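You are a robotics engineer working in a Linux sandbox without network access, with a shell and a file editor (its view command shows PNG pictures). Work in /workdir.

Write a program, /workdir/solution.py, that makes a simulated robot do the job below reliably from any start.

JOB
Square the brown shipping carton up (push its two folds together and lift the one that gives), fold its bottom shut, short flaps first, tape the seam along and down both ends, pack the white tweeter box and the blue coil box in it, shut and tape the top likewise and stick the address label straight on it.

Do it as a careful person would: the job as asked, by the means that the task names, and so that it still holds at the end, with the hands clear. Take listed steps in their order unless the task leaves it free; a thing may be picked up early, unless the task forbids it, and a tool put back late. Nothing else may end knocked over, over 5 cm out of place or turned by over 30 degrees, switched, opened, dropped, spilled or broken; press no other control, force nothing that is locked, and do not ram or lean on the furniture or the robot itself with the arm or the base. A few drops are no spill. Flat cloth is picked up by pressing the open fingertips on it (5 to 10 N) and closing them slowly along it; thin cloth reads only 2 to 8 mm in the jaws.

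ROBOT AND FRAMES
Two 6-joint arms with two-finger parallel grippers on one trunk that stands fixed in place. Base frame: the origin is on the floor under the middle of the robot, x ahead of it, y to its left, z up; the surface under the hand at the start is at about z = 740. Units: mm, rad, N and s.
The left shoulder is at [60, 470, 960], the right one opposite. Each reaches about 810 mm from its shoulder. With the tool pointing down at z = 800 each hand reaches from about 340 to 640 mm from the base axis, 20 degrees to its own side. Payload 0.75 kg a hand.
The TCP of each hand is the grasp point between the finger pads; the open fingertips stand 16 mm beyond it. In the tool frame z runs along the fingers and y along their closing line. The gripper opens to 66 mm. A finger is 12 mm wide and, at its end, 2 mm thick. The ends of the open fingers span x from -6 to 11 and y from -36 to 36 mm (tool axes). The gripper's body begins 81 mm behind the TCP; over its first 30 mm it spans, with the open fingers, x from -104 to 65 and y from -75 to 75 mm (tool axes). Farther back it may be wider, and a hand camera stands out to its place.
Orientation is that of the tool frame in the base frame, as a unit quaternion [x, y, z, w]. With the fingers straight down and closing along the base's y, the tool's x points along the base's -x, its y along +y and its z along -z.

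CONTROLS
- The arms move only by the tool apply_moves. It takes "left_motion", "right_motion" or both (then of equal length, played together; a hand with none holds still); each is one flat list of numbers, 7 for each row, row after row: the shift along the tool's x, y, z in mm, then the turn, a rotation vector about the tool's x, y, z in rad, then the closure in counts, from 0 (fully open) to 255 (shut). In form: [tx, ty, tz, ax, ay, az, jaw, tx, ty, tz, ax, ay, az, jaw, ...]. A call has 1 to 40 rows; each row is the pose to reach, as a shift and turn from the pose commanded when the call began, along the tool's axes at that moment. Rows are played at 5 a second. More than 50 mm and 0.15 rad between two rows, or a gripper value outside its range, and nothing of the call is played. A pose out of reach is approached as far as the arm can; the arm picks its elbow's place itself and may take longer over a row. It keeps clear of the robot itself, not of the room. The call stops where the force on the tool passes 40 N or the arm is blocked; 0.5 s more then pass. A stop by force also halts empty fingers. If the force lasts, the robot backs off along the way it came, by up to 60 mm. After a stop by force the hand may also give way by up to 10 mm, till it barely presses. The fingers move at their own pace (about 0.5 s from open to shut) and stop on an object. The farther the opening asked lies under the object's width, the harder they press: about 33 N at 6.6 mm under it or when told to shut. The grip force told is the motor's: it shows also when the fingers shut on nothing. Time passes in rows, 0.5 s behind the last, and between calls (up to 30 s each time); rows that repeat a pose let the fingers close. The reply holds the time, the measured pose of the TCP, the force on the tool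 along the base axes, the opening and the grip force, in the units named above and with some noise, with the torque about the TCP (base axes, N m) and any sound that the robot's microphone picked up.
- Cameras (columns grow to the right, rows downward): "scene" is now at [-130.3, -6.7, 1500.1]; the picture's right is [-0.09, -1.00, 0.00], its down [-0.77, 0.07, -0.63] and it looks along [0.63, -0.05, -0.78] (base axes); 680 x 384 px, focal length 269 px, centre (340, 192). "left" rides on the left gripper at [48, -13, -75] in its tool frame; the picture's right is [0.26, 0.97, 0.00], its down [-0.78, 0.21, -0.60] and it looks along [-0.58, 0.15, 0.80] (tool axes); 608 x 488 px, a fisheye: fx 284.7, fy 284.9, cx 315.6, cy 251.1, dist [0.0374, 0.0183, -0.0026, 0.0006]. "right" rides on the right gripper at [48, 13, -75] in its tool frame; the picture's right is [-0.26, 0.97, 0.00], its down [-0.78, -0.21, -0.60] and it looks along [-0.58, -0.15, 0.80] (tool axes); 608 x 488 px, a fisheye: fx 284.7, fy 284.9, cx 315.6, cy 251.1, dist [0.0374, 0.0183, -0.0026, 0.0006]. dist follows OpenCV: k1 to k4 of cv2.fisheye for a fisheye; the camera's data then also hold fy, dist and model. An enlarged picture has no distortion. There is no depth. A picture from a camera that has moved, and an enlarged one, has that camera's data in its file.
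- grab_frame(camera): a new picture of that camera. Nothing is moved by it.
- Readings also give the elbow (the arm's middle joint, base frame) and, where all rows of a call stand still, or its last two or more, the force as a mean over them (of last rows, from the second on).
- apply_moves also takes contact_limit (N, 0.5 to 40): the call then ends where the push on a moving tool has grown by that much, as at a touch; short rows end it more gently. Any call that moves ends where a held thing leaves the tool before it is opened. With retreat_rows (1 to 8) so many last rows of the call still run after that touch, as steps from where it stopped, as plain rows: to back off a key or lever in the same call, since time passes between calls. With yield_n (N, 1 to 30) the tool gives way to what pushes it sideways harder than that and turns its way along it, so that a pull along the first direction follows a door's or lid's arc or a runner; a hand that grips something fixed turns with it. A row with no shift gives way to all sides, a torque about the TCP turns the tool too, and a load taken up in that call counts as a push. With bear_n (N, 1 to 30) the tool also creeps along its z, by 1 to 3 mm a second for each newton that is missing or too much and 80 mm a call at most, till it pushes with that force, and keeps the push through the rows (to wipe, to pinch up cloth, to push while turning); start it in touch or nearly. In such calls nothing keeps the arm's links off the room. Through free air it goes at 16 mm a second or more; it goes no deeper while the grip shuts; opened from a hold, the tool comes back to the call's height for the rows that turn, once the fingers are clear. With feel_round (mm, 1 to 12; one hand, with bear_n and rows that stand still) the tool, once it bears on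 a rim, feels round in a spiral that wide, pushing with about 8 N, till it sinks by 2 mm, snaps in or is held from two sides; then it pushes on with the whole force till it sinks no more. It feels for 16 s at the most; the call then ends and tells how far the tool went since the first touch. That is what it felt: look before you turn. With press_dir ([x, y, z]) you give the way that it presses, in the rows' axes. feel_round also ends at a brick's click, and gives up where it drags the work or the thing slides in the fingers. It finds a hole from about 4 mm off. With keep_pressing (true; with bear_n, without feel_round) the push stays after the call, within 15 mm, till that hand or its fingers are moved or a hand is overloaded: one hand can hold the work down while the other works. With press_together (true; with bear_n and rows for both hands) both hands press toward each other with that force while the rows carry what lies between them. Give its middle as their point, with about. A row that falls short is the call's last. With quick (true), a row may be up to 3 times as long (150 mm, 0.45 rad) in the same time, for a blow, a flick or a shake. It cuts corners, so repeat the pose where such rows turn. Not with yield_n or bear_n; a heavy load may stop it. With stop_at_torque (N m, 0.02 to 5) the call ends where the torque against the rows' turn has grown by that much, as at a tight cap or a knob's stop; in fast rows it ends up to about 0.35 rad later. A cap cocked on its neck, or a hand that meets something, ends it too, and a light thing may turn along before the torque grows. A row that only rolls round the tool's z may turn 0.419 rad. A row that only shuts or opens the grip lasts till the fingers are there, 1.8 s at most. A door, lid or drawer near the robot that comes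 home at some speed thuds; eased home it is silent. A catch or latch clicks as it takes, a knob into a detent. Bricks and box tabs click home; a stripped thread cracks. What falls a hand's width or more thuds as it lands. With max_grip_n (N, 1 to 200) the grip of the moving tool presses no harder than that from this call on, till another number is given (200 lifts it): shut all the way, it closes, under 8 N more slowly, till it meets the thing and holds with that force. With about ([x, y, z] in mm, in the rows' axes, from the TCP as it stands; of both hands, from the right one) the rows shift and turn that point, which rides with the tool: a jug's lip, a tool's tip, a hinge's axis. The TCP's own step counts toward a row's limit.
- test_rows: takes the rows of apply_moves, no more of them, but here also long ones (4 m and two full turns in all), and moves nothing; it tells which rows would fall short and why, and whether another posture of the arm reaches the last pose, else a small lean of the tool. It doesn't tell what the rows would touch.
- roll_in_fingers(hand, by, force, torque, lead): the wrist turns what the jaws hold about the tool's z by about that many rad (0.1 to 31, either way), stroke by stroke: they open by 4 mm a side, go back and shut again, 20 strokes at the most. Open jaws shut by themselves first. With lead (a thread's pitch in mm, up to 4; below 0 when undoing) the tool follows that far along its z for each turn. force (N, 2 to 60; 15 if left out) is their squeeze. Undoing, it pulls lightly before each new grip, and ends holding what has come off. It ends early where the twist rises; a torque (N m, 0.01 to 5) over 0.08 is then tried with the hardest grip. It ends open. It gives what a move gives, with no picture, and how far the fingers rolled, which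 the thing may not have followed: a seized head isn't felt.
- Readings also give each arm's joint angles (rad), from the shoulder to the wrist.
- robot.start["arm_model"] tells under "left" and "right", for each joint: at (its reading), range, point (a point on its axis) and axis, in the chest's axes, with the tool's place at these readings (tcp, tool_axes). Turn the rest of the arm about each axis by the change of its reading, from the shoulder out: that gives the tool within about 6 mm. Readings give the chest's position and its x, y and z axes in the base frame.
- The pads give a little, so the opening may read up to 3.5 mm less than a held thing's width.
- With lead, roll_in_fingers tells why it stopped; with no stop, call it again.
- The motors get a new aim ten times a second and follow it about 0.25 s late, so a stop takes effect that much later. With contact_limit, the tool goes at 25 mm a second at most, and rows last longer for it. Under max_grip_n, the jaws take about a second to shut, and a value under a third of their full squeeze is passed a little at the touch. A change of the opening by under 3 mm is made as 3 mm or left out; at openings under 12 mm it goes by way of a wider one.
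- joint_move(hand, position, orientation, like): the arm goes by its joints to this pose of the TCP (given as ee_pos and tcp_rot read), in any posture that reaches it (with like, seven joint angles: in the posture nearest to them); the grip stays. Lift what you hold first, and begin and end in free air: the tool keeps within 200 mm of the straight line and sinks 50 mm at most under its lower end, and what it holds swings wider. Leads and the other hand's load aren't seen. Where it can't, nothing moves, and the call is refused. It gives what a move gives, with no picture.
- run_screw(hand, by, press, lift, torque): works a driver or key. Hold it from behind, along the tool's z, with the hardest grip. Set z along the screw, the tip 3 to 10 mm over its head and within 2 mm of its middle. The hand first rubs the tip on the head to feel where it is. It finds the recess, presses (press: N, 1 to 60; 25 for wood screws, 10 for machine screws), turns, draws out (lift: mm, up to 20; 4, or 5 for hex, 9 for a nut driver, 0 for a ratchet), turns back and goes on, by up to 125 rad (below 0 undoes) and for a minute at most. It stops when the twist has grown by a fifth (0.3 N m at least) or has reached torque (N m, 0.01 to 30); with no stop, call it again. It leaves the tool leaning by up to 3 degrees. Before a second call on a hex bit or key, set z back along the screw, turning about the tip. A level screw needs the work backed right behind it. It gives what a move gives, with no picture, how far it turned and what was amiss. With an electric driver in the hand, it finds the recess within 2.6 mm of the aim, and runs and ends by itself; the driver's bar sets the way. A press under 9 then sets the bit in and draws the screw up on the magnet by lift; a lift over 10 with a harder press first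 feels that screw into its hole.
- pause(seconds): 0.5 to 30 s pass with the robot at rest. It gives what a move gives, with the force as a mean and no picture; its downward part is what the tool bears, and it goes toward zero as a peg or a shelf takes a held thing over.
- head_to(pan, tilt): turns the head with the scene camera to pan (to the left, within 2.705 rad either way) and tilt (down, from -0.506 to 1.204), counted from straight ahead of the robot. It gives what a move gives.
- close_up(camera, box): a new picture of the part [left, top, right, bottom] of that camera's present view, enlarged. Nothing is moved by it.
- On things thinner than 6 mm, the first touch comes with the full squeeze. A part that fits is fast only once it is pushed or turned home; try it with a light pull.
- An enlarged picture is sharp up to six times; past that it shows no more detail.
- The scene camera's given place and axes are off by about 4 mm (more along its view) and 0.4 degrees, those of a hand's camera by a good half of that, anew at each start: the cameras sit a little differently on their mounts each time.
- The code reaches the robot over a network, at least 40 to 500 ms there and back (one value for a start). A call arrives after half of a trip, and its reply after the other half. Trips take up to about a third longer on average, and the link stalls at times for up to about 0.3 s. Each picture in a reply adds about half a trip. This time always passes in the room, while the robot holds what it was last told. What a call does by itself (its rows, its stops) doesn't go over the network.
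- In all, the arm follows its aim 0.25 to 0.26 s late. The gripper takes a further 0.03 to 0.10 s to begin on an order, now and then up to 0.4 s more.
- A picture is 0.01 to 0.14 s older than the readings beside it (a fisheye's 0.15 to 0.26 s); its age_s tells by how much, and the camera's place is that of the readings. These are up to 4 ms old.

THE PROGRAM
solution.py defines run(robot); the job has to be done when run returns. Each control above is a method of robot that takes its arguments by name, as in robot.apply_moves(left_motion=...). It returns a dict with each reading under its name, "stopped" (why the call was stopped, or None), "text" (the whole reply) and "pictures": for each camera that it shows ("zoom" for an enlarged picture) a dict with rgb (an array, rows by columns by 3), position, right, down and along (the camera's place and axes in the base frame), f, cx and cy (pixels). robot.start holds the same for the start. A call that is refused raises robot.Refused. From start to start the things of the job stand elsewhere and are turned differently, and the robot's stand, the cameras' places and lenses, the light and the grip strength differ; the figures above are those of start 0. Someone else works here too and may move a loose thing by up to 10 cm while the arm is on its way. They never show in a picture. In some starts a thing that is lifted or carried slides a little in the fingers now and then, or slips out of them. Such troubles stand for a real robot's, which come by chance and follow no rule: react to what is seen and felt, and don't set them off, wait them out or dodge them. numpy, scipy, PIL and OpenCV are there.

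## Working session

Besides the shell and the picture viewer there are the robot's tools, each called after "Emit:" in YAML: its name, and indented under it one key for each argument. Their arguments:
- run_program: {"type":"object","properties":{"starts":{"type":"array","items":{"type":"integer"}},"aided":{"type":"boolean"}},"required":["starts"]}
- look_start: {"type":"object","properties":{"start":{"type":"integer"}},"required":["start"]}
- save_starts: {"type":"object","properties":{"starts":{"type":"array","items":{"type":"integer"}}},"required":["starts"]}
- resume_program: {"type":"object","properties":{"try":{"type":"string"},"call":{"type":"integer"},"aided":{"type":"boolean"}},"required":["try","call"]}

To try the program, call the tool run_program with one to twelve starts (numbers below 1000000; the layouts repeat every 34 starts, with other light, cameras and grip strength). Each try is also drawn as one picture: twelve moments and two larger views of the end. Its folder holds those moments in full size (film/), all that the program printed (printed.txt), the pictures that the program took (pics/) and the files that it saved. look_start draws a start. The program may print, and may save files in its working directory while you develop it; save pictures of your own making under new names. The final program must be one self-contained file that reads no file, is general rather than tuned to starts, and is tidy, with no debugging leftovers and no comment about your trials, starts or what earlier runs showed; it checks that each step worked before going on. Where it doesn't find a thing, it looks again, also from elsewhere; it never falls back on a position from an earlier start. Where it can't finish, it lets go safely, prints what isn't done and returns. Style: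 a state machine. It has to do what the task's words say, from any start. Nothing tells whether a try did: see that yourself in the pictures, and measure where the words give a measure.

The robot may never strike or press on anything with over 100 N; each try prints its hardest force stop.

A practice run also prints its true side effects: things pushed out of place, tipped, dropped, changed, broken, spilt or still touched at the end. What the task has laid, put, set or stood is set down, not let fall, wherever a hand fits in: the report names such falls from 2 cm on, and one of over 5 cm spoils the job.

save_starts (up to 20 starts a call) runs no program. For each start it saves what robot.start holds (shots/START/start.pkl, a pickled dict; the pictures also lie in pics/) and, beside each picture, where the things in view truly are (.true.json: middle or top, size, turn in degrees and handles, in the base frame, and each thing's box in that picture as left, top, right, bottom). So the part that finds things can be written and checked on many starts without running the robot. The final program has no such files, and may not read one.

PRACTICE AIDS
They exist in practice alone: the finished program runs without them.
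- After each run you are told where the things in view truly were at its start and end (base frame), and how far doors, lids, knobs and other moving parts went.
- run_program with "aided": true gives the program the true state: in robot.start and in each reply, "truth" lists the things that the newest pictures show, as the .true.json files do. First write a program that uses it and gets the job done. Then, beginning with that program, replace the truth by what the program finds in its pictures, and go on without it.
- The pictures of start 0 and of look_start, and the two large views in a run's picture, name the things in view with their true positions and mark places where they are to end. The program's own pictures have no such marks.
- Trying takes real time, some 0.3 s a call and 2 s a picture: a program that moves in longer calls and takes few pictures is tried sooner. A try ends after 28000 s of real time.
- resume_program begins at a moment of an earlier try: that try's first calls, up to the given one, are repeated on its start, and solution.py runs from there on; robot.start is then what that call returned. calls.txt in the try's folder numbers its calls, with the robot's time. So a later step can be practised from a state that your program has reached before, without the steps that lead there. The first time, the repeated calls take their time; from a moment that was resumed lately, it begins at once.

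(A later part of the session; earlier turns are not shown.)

```bash
cd /workdir; cat src/f_plans.py
```

```text
# ---------------------------------------------------------------- plans
# A plan gives each hand its poses, the first of them in free air. A carton's u points to the right.

def part(plan, first, last=None):
    return {hand: poses[first:last] for hand, poses in plan.items()}


def offset(plan, shifts):
    return {hand: [shifted(pose, shifts.get(hand, 0)) for pose in poses] for hand, poses in plan.items()}


def drawn_back(pose):
    return shifted(pose, Z * 20 - pose.axes[:, 2] * 40)


def rim_plan(start, goal, tilt, roll):
    """The left hand takes the tray by its left rim and slides it to the goal."""
    side = 90 * round((90 - start[2]) / 90)

    def grip(values, up, gap):
        out = heading(values[2] + side) * (TRAY[side % 180 // 90] / 2 + (1 if values is start else -4))
        return put(at(values, TABLE + up) + out, tool(values[2] + side + 180, tilt, roll), gap)

    return {LEFT: [grip(start, 90, 27), grip(start, 25, 27), grip(start, 12, 27), grip(goal, 12, 0), grip(goal, 90, 17)]}


def nudge_plan(values, by, swing, tilt, roll):
    """Shut fingertips push the feeder sideways by so much: the right ones to the left, the left ones to the right."""
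    frame, side = Frame(values), np.sign(by)
    axes = flush(frame.yaw + 90 * side + swing, tilt, frame.v * side) @ turn(Z, roll)
    stations = [(-20, 110), (-14, 32), (abs(by), 32), (abs(by) - 14, 32), (abs(by) - 20, 110)]
    return {RIGHT if by > 0 else LEFT: [put(frame(30, side * (gone - 59), up), axes, 0) for gone, up in stations]}


def drag_plan(hand, start, goal, point, toward, tilt, roll):
    """Shut fingertips press on a point of the flat carton and slide it; they go on a little for what they trail."""
    path = [Frame(start + (goal - start) * share)(*point) for share in np.linspace(0, 1, 7)]
    path.append(path[-1] + (path[-1] - path[-2]) * 9 / max(norm(path[-1] - path[-2]), 2))
    stations = [(path[0], 90), (path[0], 22), *((place, 12) for place in path), (path[-1], 90)]
    return {hand: [put(place + Z * up, tool(toward, tilt, roll), 0) for place, up in stations]}


def opened(flat, shear):
    """The values of the lying tube that the flat carton opens into."""
    return vec(*Frame(flat)(-75)[:2], flat[2], shear)


def fold_pad(frame, along, up):
    """The open right hand, with the edge of its outer pad at this point of the lying carton's midline."""
    return put(frame(along, 0, up), turn(frame.v, 14) @ tool(frame.yaw + 90), OPEN, vec(0, -33, 16))


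def on_arc(frame, shear, push, up=0.0):
    """The pad at the rising fold, pushing toward the other one."""
    return fold_pad(frame, LENGTH / 2 + 2 + WIDTH * cos(shear) - push, 3 + WIDTH * sin(shear) + up)


def on_wall(frame, shear, up=0.0, tilt=-8):
    """The edge of the inner pad on the lying tube's upper wall."""
    return put(frame(LENGTH / 2 + 2 + WIDTH * cos(shear) - OPEN, 0, 7 + WIDTH * sin(shear) + up),
               turn(frame.v, tilt) @ tool(frame.yaw + 90), OPEN, vec(0, 33, 16))


def square_plan(lying, swing, tilt):
    """The left fingertips come down behind the left fold, and the right pad beside the right one, to raise it."""
    frame, shear = Frame(lying), lying[3]
    axes, slide = flush(frame.yaw + swing, tilt, frame.u), np.clip(frame.yaw + 63, -20, 20) / 2
    return {LEFT: [put(frame(-LENGTH / 2 - back, slide, up), axes, 0) for back, up in ((25, 90), (9, 9), (7, 0), (7, 0))],
            RIGHT: [on_arc(frame, shear, -8, 87), on_arc(frame, shear, -8, 6), on_arc(frame, 60, 5), on_wall(frame, 135)]}


def raise_plan(lying, goal, on_flaps, swing, tilt):
    """The right hand takes the lying tube by its upper long flap, turns that end up, and stands it at the goal."""
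    start, end = Frame(lying), Frame(goal)

    def pinch(across, up, gap):
        return put(start(WIDTH * cos(lying[3]) / 2, across, WIDTH + 3 + up), tool(start.yaw + 90, tilt, -90) @ turn(Y, swing), gap)

    def hang(up, lean):
        return put(end(0, WIDTH / 2, wall_middle(on_flaps) - TABLE + 88 + up), tool(end.yaw + 90, lean, -90) @ turn(Y, swing), 0)

    held, high = pinch(-92, 22, 0), hang(75 if on_flaps else 110, -8)
    lifted = shifted(held, Z * (high.place[2] - held.place[2]) * 0.75)
    return {RIGHT: [pinch(-135, 70, OPEN), pinch(-143, 0, OPEN), pinch(-88, 0, OPEN), held,
                    between(lifted, high, 0.3), high, hang(40, -5), hang(0, -5), hang(90, 0)]}


def short_flap_plan(carton, on_flaps, tilt):
    """Each hand's inner finger folds a short flap in; then the fingers close over flap and wall to crease it."""
    frame, hinge = Frame(carton), wall_middle(on_flaps) - TABLE + SHORT_HINGE
    stations = [(-25, 120, OPEN), (-16, 56, OPEN)]
    stations += [(54 * sin(a) - 2 * cos(a), 54 * cos(a) + 2 * sin(a), OPEN) for a in (*range(0, 121, 15), 130)]
    stations += [(26, -36, 30), (16, -36, 20), (42, -30, OPEN), (50, 10, OPEN), (45, 110, OPEN)]
    plan = {}
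    for hand, side, lean in ((LEFT, -1, tilt), (RIGHT, 1, 12)):
        axes = turn(frame.u, 12) @ tool(frame.yaw + 90 + 90 * side, lean, 90 * side)
        inner = -np.sign(axes[:, 1] @ frame.u) * side
        plan[hand] = [put(frame(side * (LENGTH / 2 - inward), 15, hinge + up), axes, gap, TIP + Y * inner * gap / 2)
                      for inward, up, gap in stations]
    return plan


def hold_pose(carton, on_flaps, up, along=-78.0, across=0.0, gap=60):
    """The left hand over the long flaps."""
    frame = Frame(carton)
    return put(frame(along, across, wall_middle(on_flaps) - TABLE + LONG_HINGE + up), tool(frame.yaw, 40, 180), gap)


def long_flap_plan(carton, on_flaps):
    """The left hand folds the near long flap and the right hand the far one, opposite each other."""
    frame, hinge = Frame(carton), wall_middle(on_flaps) - TABLE + LONG_HINGE
    stations = [(118, 115), (118, 58), (84, 58), (62, 56), (42, 50), (28, 34), (22, 15), (24, 0)]
    return {LEFT: [hold_pose(carton, on_flaps, up, -48, -min(across, 106), 0) for across, up in stations],
            RIGHT: [put(frame(-62, across, hinge + up), tool(frame.yaw + 180, 30, 180), 0) for across, up in stations]}


def carry_plan(start, goal, up, lean, swing, roll):
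    """Both hands' shut tips squeeze the standing carton and slide it from start to goal. The tools lean off their
    walls, and swing by so much at most toward an easy azimuth."""
    side = 90 * round((-72 - (start[2] + goal[2]) / 2) / 90)
    stations = [(start, 195, 24), (start, up, 14)]
    stations += [(start + (goal - start) * gone, up, 0) for gone in np.linspace(0, 1, 7)]
    stations += [(goal, up, 16), (goal, 195, 24)]
    plan = {LEFT: [], RIGHT: []}
    for values, height, gap in stations:
        for hand, inward, easy in ((LEFT, values[2] + side, -75), (RIGHT, values[2] + side + 180, 120)):
            point = at(values, TABLE + height) - heading(inward) * ((WIDTH if side % 180 else LENGTH) / 2 + CARD + gap)
            swung = np.clip(wrap(easy - inward), -swing, swing)
            axes = flush(inward + swung, np.degrees(np.arcsin(sin(lean) / cos(swung))), heading(inward))
            plan[hand].append(put(point, axes @ turn(Z, roll), 0))
    return plan


def tip_plan(carton, lying, lean, first, roll):
    """Both hands squeeze the short walls near the robot, and lay the carton over on its far wall. The tools turn
    along about its length, from the angle `first`. Its foot is brought back in the air, as it would jam on the table."""
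    start, end = Frame(carton), Frame(lying)
    top = wall_middle(True) - TABLE

    def pair(angle, gap, up):
        share = min(angle / 66, 1)
        foot = start(0, WIDTH / 2 + 1) * (1 - share) + end(0, -top) * share
        frame = Frame([*foot[:2], start.yaw + (end.yaw - start.yaw) * share])
        across, height = -132 * cos(angle) + (top + 3) * sin(angle), 132 * sin(angle) + (top + 3) * cos(angle)
        return {hand: put(frame(side * (LENGTH / 2 + CARD + gap), across, height + up),
                          turn(frame.u, first - min(angle, 60)) @ tool(frame.yaw + 90 + 90 * side, lean, roll), 0)
                for hand, side in ((LEFT, -1), (RIGHT, 1))}

    poses = [pair(0, 24, 70), pair(0, 14, 0), pair(0, 0, 0), *(pair(a, 0, 9) for a in (5, 15, 30, 45, 60)),
             pair(70, 0, 6), pair(80, 0, 4), pair(87, 2, 2), pair(87, 18, 4), pair(87, 24, 60)]
    return {hand: [both[hand] for both in poses] for hand in HANDS}


def gun_plan(values, roll=0, draw=None):
    """The right hand takes the gun by its handle and raises it, drawing its roller along the table, till it hangs in line."""
    frame, draw = Frame(values), draw or np.clip(norm(values[:2] - SHOULDER[RIGHT][:2]) - 280, 30, 170)
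    arc = [Pose(frame(245 - 245 * cos(rise) + 28 * sin(rise) - draw * min(rise / 40, 1), 0, 245 * sin(rise) + 28 * cos(rise)),
                tool(frame.yaw, tilt, roll), 0) for rise, tilt in ((0, 0), (15, 0), (30, 5), (40, 20), (48, 41), (62, 28), (76, 13))]
    return {RIGHT: [shifted(arc[0], Z * 90, OPEN), shifted(arc[0], 0, OPEN), *arc[1:], shifted(arc[-1], Z * 40),
                    Pose(vec(430, -560, 1130), tool(frame.yaw, 10, roll), 0)]}


def shove_plan(start, goal, lean, along, tilt, roll):
    """The right hand takes the lying gun by its handle and slides it to the goal."""
    stations = [(0, 90, 46), (0, 0, 46), *((gone, 0, 0) for gone in (0.25, 0.5, 0.75, 1)), (1, 0, 46), (1, 90, 46)]
    frames = [(Frame(start + (goal - start) * gone), up, gap) for gone, up, gap in stations]
    return {RIGHT: [Pose(frame(along, 0, 28 + up), turn(frame.u, lean) @ tool(frame.yaw, tilt, roll), gap)
                    for frame, up, gap in frames]}


def topple_plan(edge, way, swing, tilt):
    """The shut right fingertips tip the upright gun over this edge; they rise along its side as they push."""
    arc = [(88 * sin(angle) - 50 * cos(angle), 88 * cos(angle) + 65 * sin(angle)) for angle in (0, 15, 30, 45)]
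    return {RIGHT: [put(edge + way * along + Z * up, tool(azimuth(way) + swing, tilt), 0)
                    for along, up in ((-80, 200), (-80, 80), *arc, (15, 200))]}


def roller_plan(carton, on_flaps, held, stations, easings=(0,)):
    """The right hand with the gun; each station: the roller's place along the seam and over the top, the gun's lean.
    The lean is eased where the wrist has no room for it."""
    frame, top = Frame(carton), wall_middle(on_flaps) - TABLE + LONG_HINGE + 1.5

    def pose(along, up, lean):
        x = -Z * cos(lean) - frame.u * sin(lean)
        return put(frame(along, 0, top + up), np.stack([x, np.cross(frame.v, x), frame.v], 1) @ held.axes.T, 0, held.place)

    return {RIGHT: [best((pose(along, up, lean - less) for less in easings), functools.partial(room, RIGHT), 2.5)[1]
                    for along, up, lean in stations]}


def pack_plan(name, values, carton, floor, tilt, side):
    """The right hand takes a box across its width, and sets it down in the middle of the carton."""
    frame, grip = Frame(carton), BOXES[name][2] - 20
    take, leave = tool(values[2] + side, tilt), tool(frame.yaw + 90, tilt)
    over = wall_middle(False) + LONG_HINGE + FLAP + grip + 32
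    away = at(values, TABLE) - frame.middle
    beside = frame.middle + unit(away) * min(norm(away), 220)
    return {RIGHT: [*(put(at(values, TRAY_FLOOR + grip + up), take, gap) for up, gap in ((75, OPEN), (0, OPEN), (60, 0))),
                    put(at(beside, over), take, 0),
                    *(put(at(frame(0, 20), z), leave, 0) for z in (over, floor + grip + 20, floor + grip - 3))]}


def peel_plan(values, swing, roll, tilt):
    """The left hand pinches the label's free end and lifts it off the feeder."""
    frame = Frame(values)
    stations = [(-20, 90, 30), (-24, 12, 30), (0, 0, 30), (0, 0, 0), (-5, 20, 0), (-10, 60, 0), (-30, 140, 0)]
    return {LEFT: [put(frame(along - 43, 0, FEEDER_TOP - TABLE + up), tool(frame.yaw + swing, tilt, roll), gap)
                   for along, up, gap in stations]}


def pinched(swing, roll):
    """The label's middle and axes in the tool's axes, as that pinch takes it."""
    axes = turn(Y, -swing * roll / 90) @ np.stack([Z, X, Y], 1)
    return Pose(TIP + axes[:, 0] * 43, axes)


def label_spot(carton):
    return vec(*Frame(carton)(0, -22)[:2], carton[2])


def lay_plan(spot, held, roll, tilt):
    """The left hand lays the label down straight, from its far end on, lets go and draws back."""
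    frame, top = Frame(spot), wall_middle(False) - TABLE + LONG_HINGE + 2
    axes = tool(frame.yaw, tilt, roll) @ turn(Y, np.degrees(np.arctan(held.axes[2, 1] / held.axes[0, 1])))
    stations = [(-15, 100, 0), (-15, 75, 0), (-27, 50, 0), (-37, 30, 0), (-41, 15, 0), (-43, 7, 0),
                (-43, 9, 10), (-52, 10, 10), (-65, 12, 10), (-80, 25, 10), (-90, 70, 10)]
    pinched = TIP + X * (held.place - held.axes[:, 0] * 43)[0]
    return {LEFT: [put(frame(along, 0, top + up), axes, gap, pinched) for along, up, gap in stations]}


def view_pose(carton, on_flaps):
    """The right hand's camera looks along the carton's top, and at its right end."""
    frame = Frame(carton)
    return put(frame(215, 0, wall_middle(on_flaps) - TABLE + LONG_HINGE + 75), tool(frame.yaw + 180, 5), OPEN)


def dab_pose(spot, along, up):
    """The half open right fingertips over the label."""
    frame = Frame(spot)
    return put(frame(along, 0, wall_middle(False) - TABLE + LONG_HINGE + 2 + up), tool(frame.yaw + 180, 25, 180), 46)
```

```bash
cd /workdir; grep -n "ROLLER_WAY" -A3 src/*.py | head -30; cat src/z_dev.py; sed -n 1,200p runs/131_start222/log.txt | cut -c1-220 | grep -n -i "tape\|gun\|hold" | head -60
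```

```text
src/g_planner.py:6:ROLLER_WAY = [(80, 60, 35), (-20, 45, 25), (-20, 30, 22), (-20, -3, 22), (124, -3, 22), (132, 25, 45), (145, 0, 80),
src/g_planner.py-7-              (138, -13, 80), (105, -13, 80), (105, -32, 80), (105, 25, 80), (150, 25, 62), (235, 10, 35)]
src/g_planner.py-8-
src/g_planner.py-9-
--
src/g_planner.py:193:                yield ease(roller_plan(carton, on_flaps, Pose(pivot @ IN_LINE.place, pivot @ IN_LINE.axes), ROLLER_WAY))
src/g_planner.py-194-
src/g_planner.py-195-        return least(ratings())
src/g_planner.py-196-
--
src/h_job.py:403:            plan = roller_plan(self.carton, self.on_flaps, self.held_gun, ROLLER_WAY[first:last], range(0, 13, 3))
src/h_job.py-404-            self.rig.move(plan, step=8, angle=0.06, rest=4)
src/h_job.py-405-        self.stroked = True
src/h_job.py-406-        self.lay_gun_down()


# ---------------------------------------------------------------- development layer
import pickle, time, io, types, os
np.set_printoptions(precision=0, suppress=True, linewidth=200)
TRUTH = {}
DEV = dict(resume=None, stop=None, verbose=(), tries=1, state=None, patch=None)
G = globals(); lying_gun = resting_gun
def slim(p): return {**p, 'maps': {}}
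def F(v): return ','.join('%.0f' % x for x in np.ravel(v))
LOG = []
def log(*a):
    line = ' '.join(str(x) for x in a); LOG.append(line)
    open('log.txt', 'a').write(line + '\n')
_call = Rig.call
def _counted(self, control, **kw):
    r = _call(self, control, **kw)
    self.calls = getattr(self, 'calls', 0) + 1
    if 'out of reach' in r.get('text', ''): log('  TEXT', self.calls, [l for l in r['text'].split('\n') if 'out of reach' in l])
    self.last = {k: v for k, v in r.items() if k.endswith('force') or k == 'clock'}
    if r.get('truth'):
        for t in r['truth']: TRUTH[t['name'].replace('brown shipping carton', 'C').strip()] = t
    return r
Rig.call = _counted
class _P(pickle.Pickler):
    def persistent_id(s, o):
        if o is s.robot: return 'ROBOT'
        if isinstance(o, (type, types.FunctionType)) and G.get(getattr(o, '__name__', '')) is o: return o.__name__
class _U(pickle.Unpickler):
    def persistent_load(s, k): return s.robot if k == 'ROBOT' else G[k]
def save(job, name):
    if job.rig.view: job.rig.view = slim(job.rig.view)
    with open(name, 'wb') as f: p = _P(f); p.robot = job.rig.robot; p.dump(job)
def load(robot, name):
    with open(name, 'rb') as f: u = _U(f); u.robot = robot; return u.load()
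def truth_line():
    T = TRUTH; s = ' '.join('%s%s=%.0f' % (k.split()[1][0], k.split()[2][0], t['now']) for k, t in sorted(T.items()) if 'now' in t and k[0] == 'C' and abs(t['now']) > 1.5)
    if 'C' in T: s += ' C %s y%.0f t%.0f' % (F(T['C']['centre']), T['C']['yaw'], T['C']['tilt'])
    if 'C inside' in T: s += ' I %s' % F(T['C inside']['top'])
    return s
_move = Rig.move
def peek(rig):
    TRUTH.clear(); c = JOB[0].things[CARTON]; rig.look(SCENE, c.corners + Z * 20); log('     T', rig.calls, truth_line())
JOB = []
def _logged_move(self, plan, *a, **k):
    n = len(next(iter(plan.values())))
    if JOB[0].entering in DEV.get('trace', ()) and n > 1 and not a and type(self.robot).__name__ != 'Mock':
        for i in range(n): _logged_move(self, part(plan, i, i + 1), **k); peek(self)
        return
    try: _move(self, plan, *a, **k)
    except Trouble as e: log('  !', self.calls, str(e)[:110]); raise
    finally:
        if not getattr(self, 'quiet', 0):
            log('  m', self.calls, *['%s %s lag %s g%.0f F%s' % (h[0], F(self.arms[h].pose.place + self.arms[h].pose.axes @ TIP), F(self.arms[h].lag), self.arms[h].gap, F(self.last.get(h + '_ft_force', 0))) for h in plan])
Rig.move = _logged_move
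_advance = Rig.advance
def _logged_advance(self, hand, *a, **k):
    self.quiet = 1
    try: r = _advance(self, hand, *a, **k)
    finally: self.quiet = 0
    log('  adv', self.calls, r, *['%s %s lag %s F%s' % (h[0], F(self.arms[h].pose.place + self.arms[h].pose.axes @ TIP), F(self.arms[h].lag), F(self.last.get(h + '_ft_force', 0))) for h in (hand, k.get('against')) if h])
    return r
Rig.advance = _logged_advance
_match = Scene.match
def _logged_match(self, thing, pictures, *a):
    f = _match(self, thing, pictures, *a); name = [k for k, t in self.things.items() if t is thing]
    log('  see', self.rig.calls, name[0][:6] if name else '', F(f.values), '%.2f/%d' % (f.share, f.count), truth_line() if name == [CARTON] else ''); TRUTH.clear()
    save_fit(self, thing, pictures, f)
    return f
def save_fit(self, thing, pictures, f):
    with open('fit%d.pkl' % self.rig.calls, 'wb') as o:
        p = _P(o); p.robot = self.rig.robot; p.dump((thing, [{**slim(q), 'rgb': cv2.imencode('.png', q['rgb'])[1]} for q in pictures], self.in_front(thing), f))
Scene.match = _logged_match
_measure = Scene.measure
def _logged_measure(self, hand, held, solids_at):
    G['fit'] = (lambda *a, **k: FITS.append((a, _fit(*a, **k))) or FITS[-1][1])
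    try: held = _measure(self, hand, held, solids_at); return held
    finally:
        G['fit'] = _fit; aim, h = self.rig.arms[hand].aim, held; A = aim.axes @ h.axes; r = aim.place + aim.axes @ h.place; (a, f) = FITS.pop()
        s = '  %s %d %.2f/%d in %s at %s lean %.0f side %.0f' % (solids_at.__name__, self.rig.calls, f.share, f.count, F(h.place), F(r), np.degrees(np.arccos(-A[2, 0])), np.degrees(np.arcsin(A[2, 2 if hand == RIGHT else 1])))
        g = TRUTH.get('red tape gun') if hand == RIGHT else None
        if g: s += ' err %s' % F(r + A @ vec(-141.5, 50.5, 0) - g['centre'])
        if hand == LEFT: g = TRUTH.get('address label', {}); s += ' az %.1f T %s %s %s' % (wrap(azimuth(A[:, 1]), 180), g.get('centre'), g.get('yaw'), g.get('tilt'))
        log(s); solids, pics = a[0](f.values)
        with open('held%d.pkl' % self.rig.calls, 'wb') as o:
            p = _P(o); p.robot = self.rig.robot; p.dump((solids, [{**slim(q), 'rgb': cv2.imencode('.png', q['rgb'])[1]} for q in pics], a[3], f))
_fit, FITS = fit, []
Scene.measure = _logged_measure
class Halt(BaseException): pass
_let_go = Job.let_go
def _counted_let_go(self):
    import sys, traceback
    if not isinstance(sys.exc_info()[1], Trouble): print('BUG', traceback.format_exc()[-600:])
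    _let_go(self); DEV['tries'] -= 1
    if DEV['tries'] <= 0: raise Halt
Job.let_go = _counted_let_go
def _wrap(name):
    f = getattr(Job, name)
    @functools.wraps(f)
    def state(self):
        self.entered = getattr(self, 'entered', 0) + 1
        key = '%s%s' % (name, '' if self.on_flaps else '2'); n = self.rig.calls = getattr(self.rig, 'calls', 0)
        self.entering = name; save(self, 'm%d.pkl' % n)
        log('STATE', key, n, 't=%.0f' % getattr(self.rig, 'last', {}).get('clock', 0)); print(key, n, end=' | ')
        if DEV['stop'] and key in DEV['stop'] and self.entered > self.first: raise Halt
        return f(self)
    setattr(Job, name, state)
def states():
    import re
    return [k for k in 'survey make_room lay_out push_open take_fold raise_fold find_carton overbend stand_up fold_short fold_long hold_flaps take_gun tape check_tape lay_over pack take_label lay_label press_label tidy_up find_label find_gun topple_gun fetch_gun shove_gun'.split() + DEV.get('more', []) if hasattr(Job, k)]
def mock_up(robot):
    V, edges = pickle.load(open('/workdir/scratch/layouts.pkl', 'rb'))[robot.number]
    M = {CARTON: flat_carton, PARTS_TRAY: tray, 'white': functools.partial(box, 'white'), 'blue': functools.partial(box, 'blue'), TAPE_GUN: resting_gun, FEEDER: feeder}
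    def survey(self): self.things.update({k: Thing(m, V[k]) for k, m in M.items()}); self.front, self.left, self.back = edges
    def soft(ok, what):
        if not ok and any(w in what for w in ('no room', 'reach', 'cannot follow', 'free way', 'come to its')): raise Trouble(what)
    Scene.survey = survey; Scene.calibrate = lambda s: None; Scene.glance = lambda s, *a, **k: True; G['check'] = soft
    def adv(self, hand, way, distance, *a, **k):
        d = 22 if k.get('against') or k.get('level') else min(14, distance) if distance < 60 else 40
        self.shift(hand, way * d); return d
    Rig.advance = adv; Scene.measure = lambda s, hand, held, m: held; G['save'] = lambda *a: None
    for k, v in DEV.get('mock', {}).items(): setattr(Job, k, v)
_wrapped = []
def run(robot):
    open('log.txt', 'w')
    if not _wrapped: _wrapped.extend(_wrap(k) for k in states())
    if (type(robot).__name__ == 'Mock'): mock_up(robot)
    if DEV.get('marks') and not (type(robot).__name__ == 'Mock'):
        def miss(m):
            j = load(robot, '/workdir/runs/' + m + '.pkl')
            return sum(norm(j.arms[h].reading[0] - robot.start[h + '_ee_pos']) for h in HANDS)
        m = min(DEV['marks'], key=miss); DEV.update(resume=m, **DEV['marks'][m]); print(m, 'miss %.1f' % miss(m))
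    if DEV['resume'] and not (type(robot).__name__ == 'Mock'):
        job = load(robot, '/workdir/runs/' + DEV['resume'] + '.pkl'); job.entered -= 1
        for arm in job.arms.values():
            arm.read(robot.start)
            if not hasattr(arm, 'play'): arm.play, arm.trim = vec((0.12, 1.1, 0.38, 0.1, 0.2, 0.18), (0, -0.5, -0.1, 0, -0.1, 0)), np.zeros((2, 6))
        if not hasattr(job.rig, 'casts'): job.rig.casts = {c: colour_cast({'rgb': cv2.imread('/workdir/runs/%s/pics/000_%s.png' % (DEV['resume'].split('/')[0], c))[:, :, ::-1].copy()}) for c in (SCENE, *HANDS)}
        if not hasattr(job, 'stroked'):
            job.stroked, job.way_down = False, None
            for k, t in job.things.items():
                t.kept = 4 if getattr(t.model, 'func', 0) is lying_carton else 3
                if getattr(t.model, 'func', 0) is standing_carton: t.values, t.spread = np.delete(t.values, 3), np.delete(t.spread, 3)
                if t.model is shut_carton: t.values, t.spread = t.values[:3], t.spread[:3]
            if job.gun_home is None: job.gun_home = job.things[TAPE_GUN].values.copy()
            if job.held_gun: job.way_down = gun_plan(job.gun_home)[RIGHT][::-1]
        for t in job.things.values():
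            if getattr(t.model, 'func', 0) is standing_carton and len(t.values) == 7: t.values, t.spread = np.r_[t.values, 90], np.r_[t.spread, 5]
        state = getattr(job, DEV['state'] or job.entering)
    else: job = Job(robot); state = job.survey
    JOB[:] = [job]
    job.first = getattr(job, 'entered', 0) + 1
    if DEV['patch']: DEV['patch'](job)
    try: job.run(state)
    except Halt: pass
    print('calls', job.rig.calls)
8:  see 17 tape g 322,-740,13 0.79/44 
27:  see 61 tape g 326,-745,14 0.74/40 
163:STATE hold_flaps 263 t=632
174:STATE take_gun 288 t=672
175:  see 289 tape g 325,-745,14 0.77/41 
177:  see 292 tape g 327,-747,14 0.75/82 
186:STATE tape 301 t=702
187:  gun 303 0.71/64 in -33,-44,248 at 515,-587,891 lean 17 side 17 err 2,0,-1
189:  gun 307 0.81/57 in -47,-47,243 at 355,-151,966 lean 24 side 1 err 1,3,1
191:  gun 310 0.84/61 in -51,-48,245 at 345,-147,947 lean 22 side 0 err 2,2,-0
193:  gun 314 0.66/56 in -36,-57,248 at 306,-308,911 lean 77 side 0 err 3,0,-1
195:  gun 317 0.71/60 in -39,-49,247 at 326,-303,915 lean 82 side -0 err 2,1,0
```

```bash
cd /workdir; sed -n 160,235p runs/131_start222/log.txt | cut -c1-200; echo ------; grep -n "STATE tape" runs/131_start229/log.txt runs/131_start228/log.txt runs/131_start221/log.txt
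```

```text
  adv 259 9.0 l 322,-119,921 lag 1,-5,12 F8,-14,12
  adv 262 9.0 r 374,-104,920 lag 4,0,11 F4,-2,20
  m 263 l 322,-114,996 lag 1,-0,1 g0 F-2,3,-9 r 372,-103,994 lag 2,1,-1 g0 F0,0,-8
STATE hold_flaps 263 t=632
  m 265 r 305,-741,1041 lag 4,-1,-3 g0 F2,-1,-6
  see 266 carton 334,-164,-97,90,90,53,53,90 0.78/90 bb=52 bw=90 fb=52 ft=2 lb=89 lw=90 rb=89 rw=90 C 259,-156,866 y-98 t90 I 335,-167,911
  see 267 carton 334,-164,-98,90,90,53,53,90 0.77/89 bb=52 bw=90 fb=52 ft=2 lb=89 lw=90 rb=89 rw=90 C 259,-156,866 y-98 t90 I 335,-167,911
  m 268 l 345,-87,994 lag 0,-1,1 g60 F-8,8,-3
  see 270 carton 336,-165,-98,90,90,54,54,90 0.99/164 bb=52 bw=90 fb=52 ft=2 lb=89 lw=90 rb=89 rw=90 C 259,-156,866 y-98 t90 I 335,-167,911
  m 271 l 345,-87,992 lag 1,-1,-2 g60 F-14,18,-5
  m 272 l 345,-87,995 lag 1,-1,2 g60 F-3,2,-10
  m 273 l 345,-87,994 lag 0,-1,1 g60 F16,-22,4
  m 274 l 346,-90,942 lag -1,-2,9 g60 F3,-5,10
  adv 288 42.0 l 352,-93,921 lag 5,-4,30 F7,-4,21
STATE take_gun 288 t=672
  see 289 tape g 325,-745,14 0.77/41 
  m 290 r 326,-743,832 lag 0,2,-10 g66 F-1,-1,5
  see 292 tape g 327,-747,14 0.75/82 
  see 293 carton 339,-165,-97,90,90,90,90,90 0.99/121 bb=89 bt=4 bw=89 fb=90 lb=90 lw=91 rb=90 rw=91 C 262,-158,866 y-98 t90 I 338,-168,911
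  m 294 r 327,-743,764 lag 0,4,-3 g66 F2,-2,5
  m 295 r 327,-746,764 lag -0,1,-3 g66 F4,-5,-8
  m 296 r 327,-746,766 lag 1,1,-1 g66 F1,-2,-9
  m 297 r 328,-746,767 lag 1,1,0 g66 F0,-0,-8
  m 298 r 328,-747,751 lag 1,-1,-1 g66 F-1,4,3
  m 299 r 327,-746,749 lag 0,1,-3 g22 F2,-2,6
  m 301 r 433,-570,1113 lag -1,-9,-1 g22 F1,-0,-12
STATE tape 301 t=702
  gun 303 0.71/64 in -33,-44,248 at 515,-587,891 lean 17 side 17 err 2,0,-1
  m 305 r 333,-216,1192 lag 5,-8,-2 g22 F-10,-6,-16
  gun 307 0.81/57 in -47,-47,243 at 355,-151,966 lean 24 side 1 err 1,3,1
  m 308 r 328,-202,1177 lag 7,-7,-3 g22 F-2,-2,-4
  gun 310 0.84/61 in -51,-48,245 at 345,-147,947 lean 22 side 0 err 2,2,-0
  m 312 r 276,-532,995 lag -1,-0,-3 g22 F-7,10,-4
  gun 314 0.66/56 in -36,-57,248 at 306,-308,911 lean 77 side 0 err 3,0,-1
  m 315 r 286,-531,983 lag -1,-3,-1 g22 F0,-2,0
  gun 317 0.71/60 in -39,-49,247 at 326,-303,915 lean 82 side -0 err 2,1,0
  m 318 r 286,-512,1142 lag -2,-8,-1 g23 F2,-2,-12
  m 320 r 325,-747,751 lag -1,-2,-1 g22 F-9,8,3
  m 321 r 326,-748,752 lag 0,-3,-0 g66 F-4,3,4
  m 322 r 323,-747,841 lag -2,-2,-1 g66 F-1,-0,-9
  m 323 l 349,-87,987 lag 1,1,-1 g60 F-2,3,-9
STATE check_tape 323 t=767
  see 324 carton 337,-162,-97,90,90,90,95,90 0.98/120 bb=90 bw=89 fb=90 ft=2 lb=90 lw=91 rb=90 rw=91 C 259,-154,866 y-97 t90 I 336,-164,911
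  m 325 r 313,-378,995 lag 3,-3,2 g66 F11,3,1
  m 327 l 240,230,1027 lag 0,-0,3 g60 F6,-9,3
  m 329 r 303,-740,1040 lag 3,0,-4 g66 F-5,8,-5
STATE hold_flaps 330 t=792
  m 331 r 296,-737,1049 lag -4,3,5 g66 F-8,8,-5
  see 332 carton 335,-161,-97,90,90,53,54,90 0.72/98 bb=90 bw=89 fb=90 ft=2 lb=90 lw=91 rb=90 rw=91 C 259,-154,866 y-97 t90 I 336,-164,911
  see 333 carton 335,-161,-97,90,90,53,54,90 0.72/99 fb=90 lb=90 lw=91 C 259,-154,866 y-97 t90 I 336,-164,911
  m 334 l 343,-83,990 lag -2,1,-3 g60 F-12,16,-4
  see 336 carton 337,-162,-97,90,90,53,54,90 0.73/126 bb=90 bw=89 fb=90 ft=2 lb=90 lw=91 rb=90 rw=91 C 259,-154,866 y-97 t90 I 336,-164,911
  m 337 l 342,-85,992 lag -3,-2,-1 g60 F-13,18,-4
  m 338 l 344,-84,993 lag -1,-1,-0 g60 F-13,14,-4
  m 339 l 344,-81,924 lag -2,3,-9 g60 F3,-3,6
  adv 344 15.0 l 349,-81,921 lag 2,3,3 F8,-7,13
STATE take_gun 344 t=815
  see 345 tape g 324,-745,13 0.80/47 
  m 346 r 320,-747,846 lag -3,-2,4 g66 F0,-1,6
  see 348 tape g 325,-747,13 0.77/88 
  see 349 carton 339,-163,-97,90,90,90,92,90 0.98/123 bb=90 bt=2 bw=89 fb=90 lb=90 lw=91 rb=90 rw=91 C 262,-155,866 y-97 t90 I 338,-165,911
  m 350 r 324,-747,771 lag -1,-0,4 g66 F1,-3,6
  m 351 r 324,-746,767 lag -1,1,-0 g66 F-7,6,6
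  m 352 r 326,-748,768 lag 1,-1,1 g66 F-6,6,4
  m 353 r 324,-747,767 lag -1,0,-0 g66 F-8,8,3
  m 354 r 325,-747,752 lag -0,-1,-0 g66 F3,-3,6
  m 355 r 325,-747,752 lag -0,-1,-0 g22 F-2,3,5
  m 357 r 431,-559,1115 lag -3,2,1 g21 F1,-1,-12
STATE tape 357 t=845
  gun 359 0.65/62 in -37,-36,247 at 516,-580,893 lean 18 side 18 err 3,-0,-1
  m 361 r 333,-207,1175 lag 6,7,-15 g21 F-12,-9,-17
  gun 363 0.80/68 in -45,-47,261 at 348,-146,947 lean 23 side 0 err 1,3,2
  m 364 r 327,-201,1179 lag 5,8,-14 g21 F-11,-8,-16
  gun 366 0.90/65 in -47,-45,263 at 343,-141,948 lean 22 side -0 err 2,3,-0
  m 368 r 278,-546,991 lag 0,1,-2 g21 F-6,10,-2
  gun 370 0.71/64 in -42,-43,250 at 317,-319,923 lean 81 side -0 err 2,0,-0
------
runs/131_start229/log.txt:178:STATE tape 289 t=671
runs/131_start229/log.txt:219:STATE tape 345 t=810
runs/131_start229/log.txt:256:STATE tape 400 t=947
runs/131_start229/log.txt:334:STATE tape 515 t=1215
runs/131_start229/log.txt:536:STATE tape2 794 t=1814
runs/131_start229/log.txt:612:STATE tape2 905 t=2072
runs/131_start228/log.txt:210:STATE tape 354 t=735
runs/131_start228/log.txt:290:STATE tape 475 t=997
runs/131_start228/log.txt:471:STATE tape2 727 t=1511
runs/131_start228/log.txt:546:STATE tape2 842 t=1760
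runs/131_start221/log.txt:157:STATE tape 268 t=679
runs/131_start221/log.txt:230:STATE tape 381 t=965
runs/131_start221/log.txt:407:STATE tape2 622 t=1549
runs/131_start221/log.txt:501:STATE tape2 764 t=1901
```

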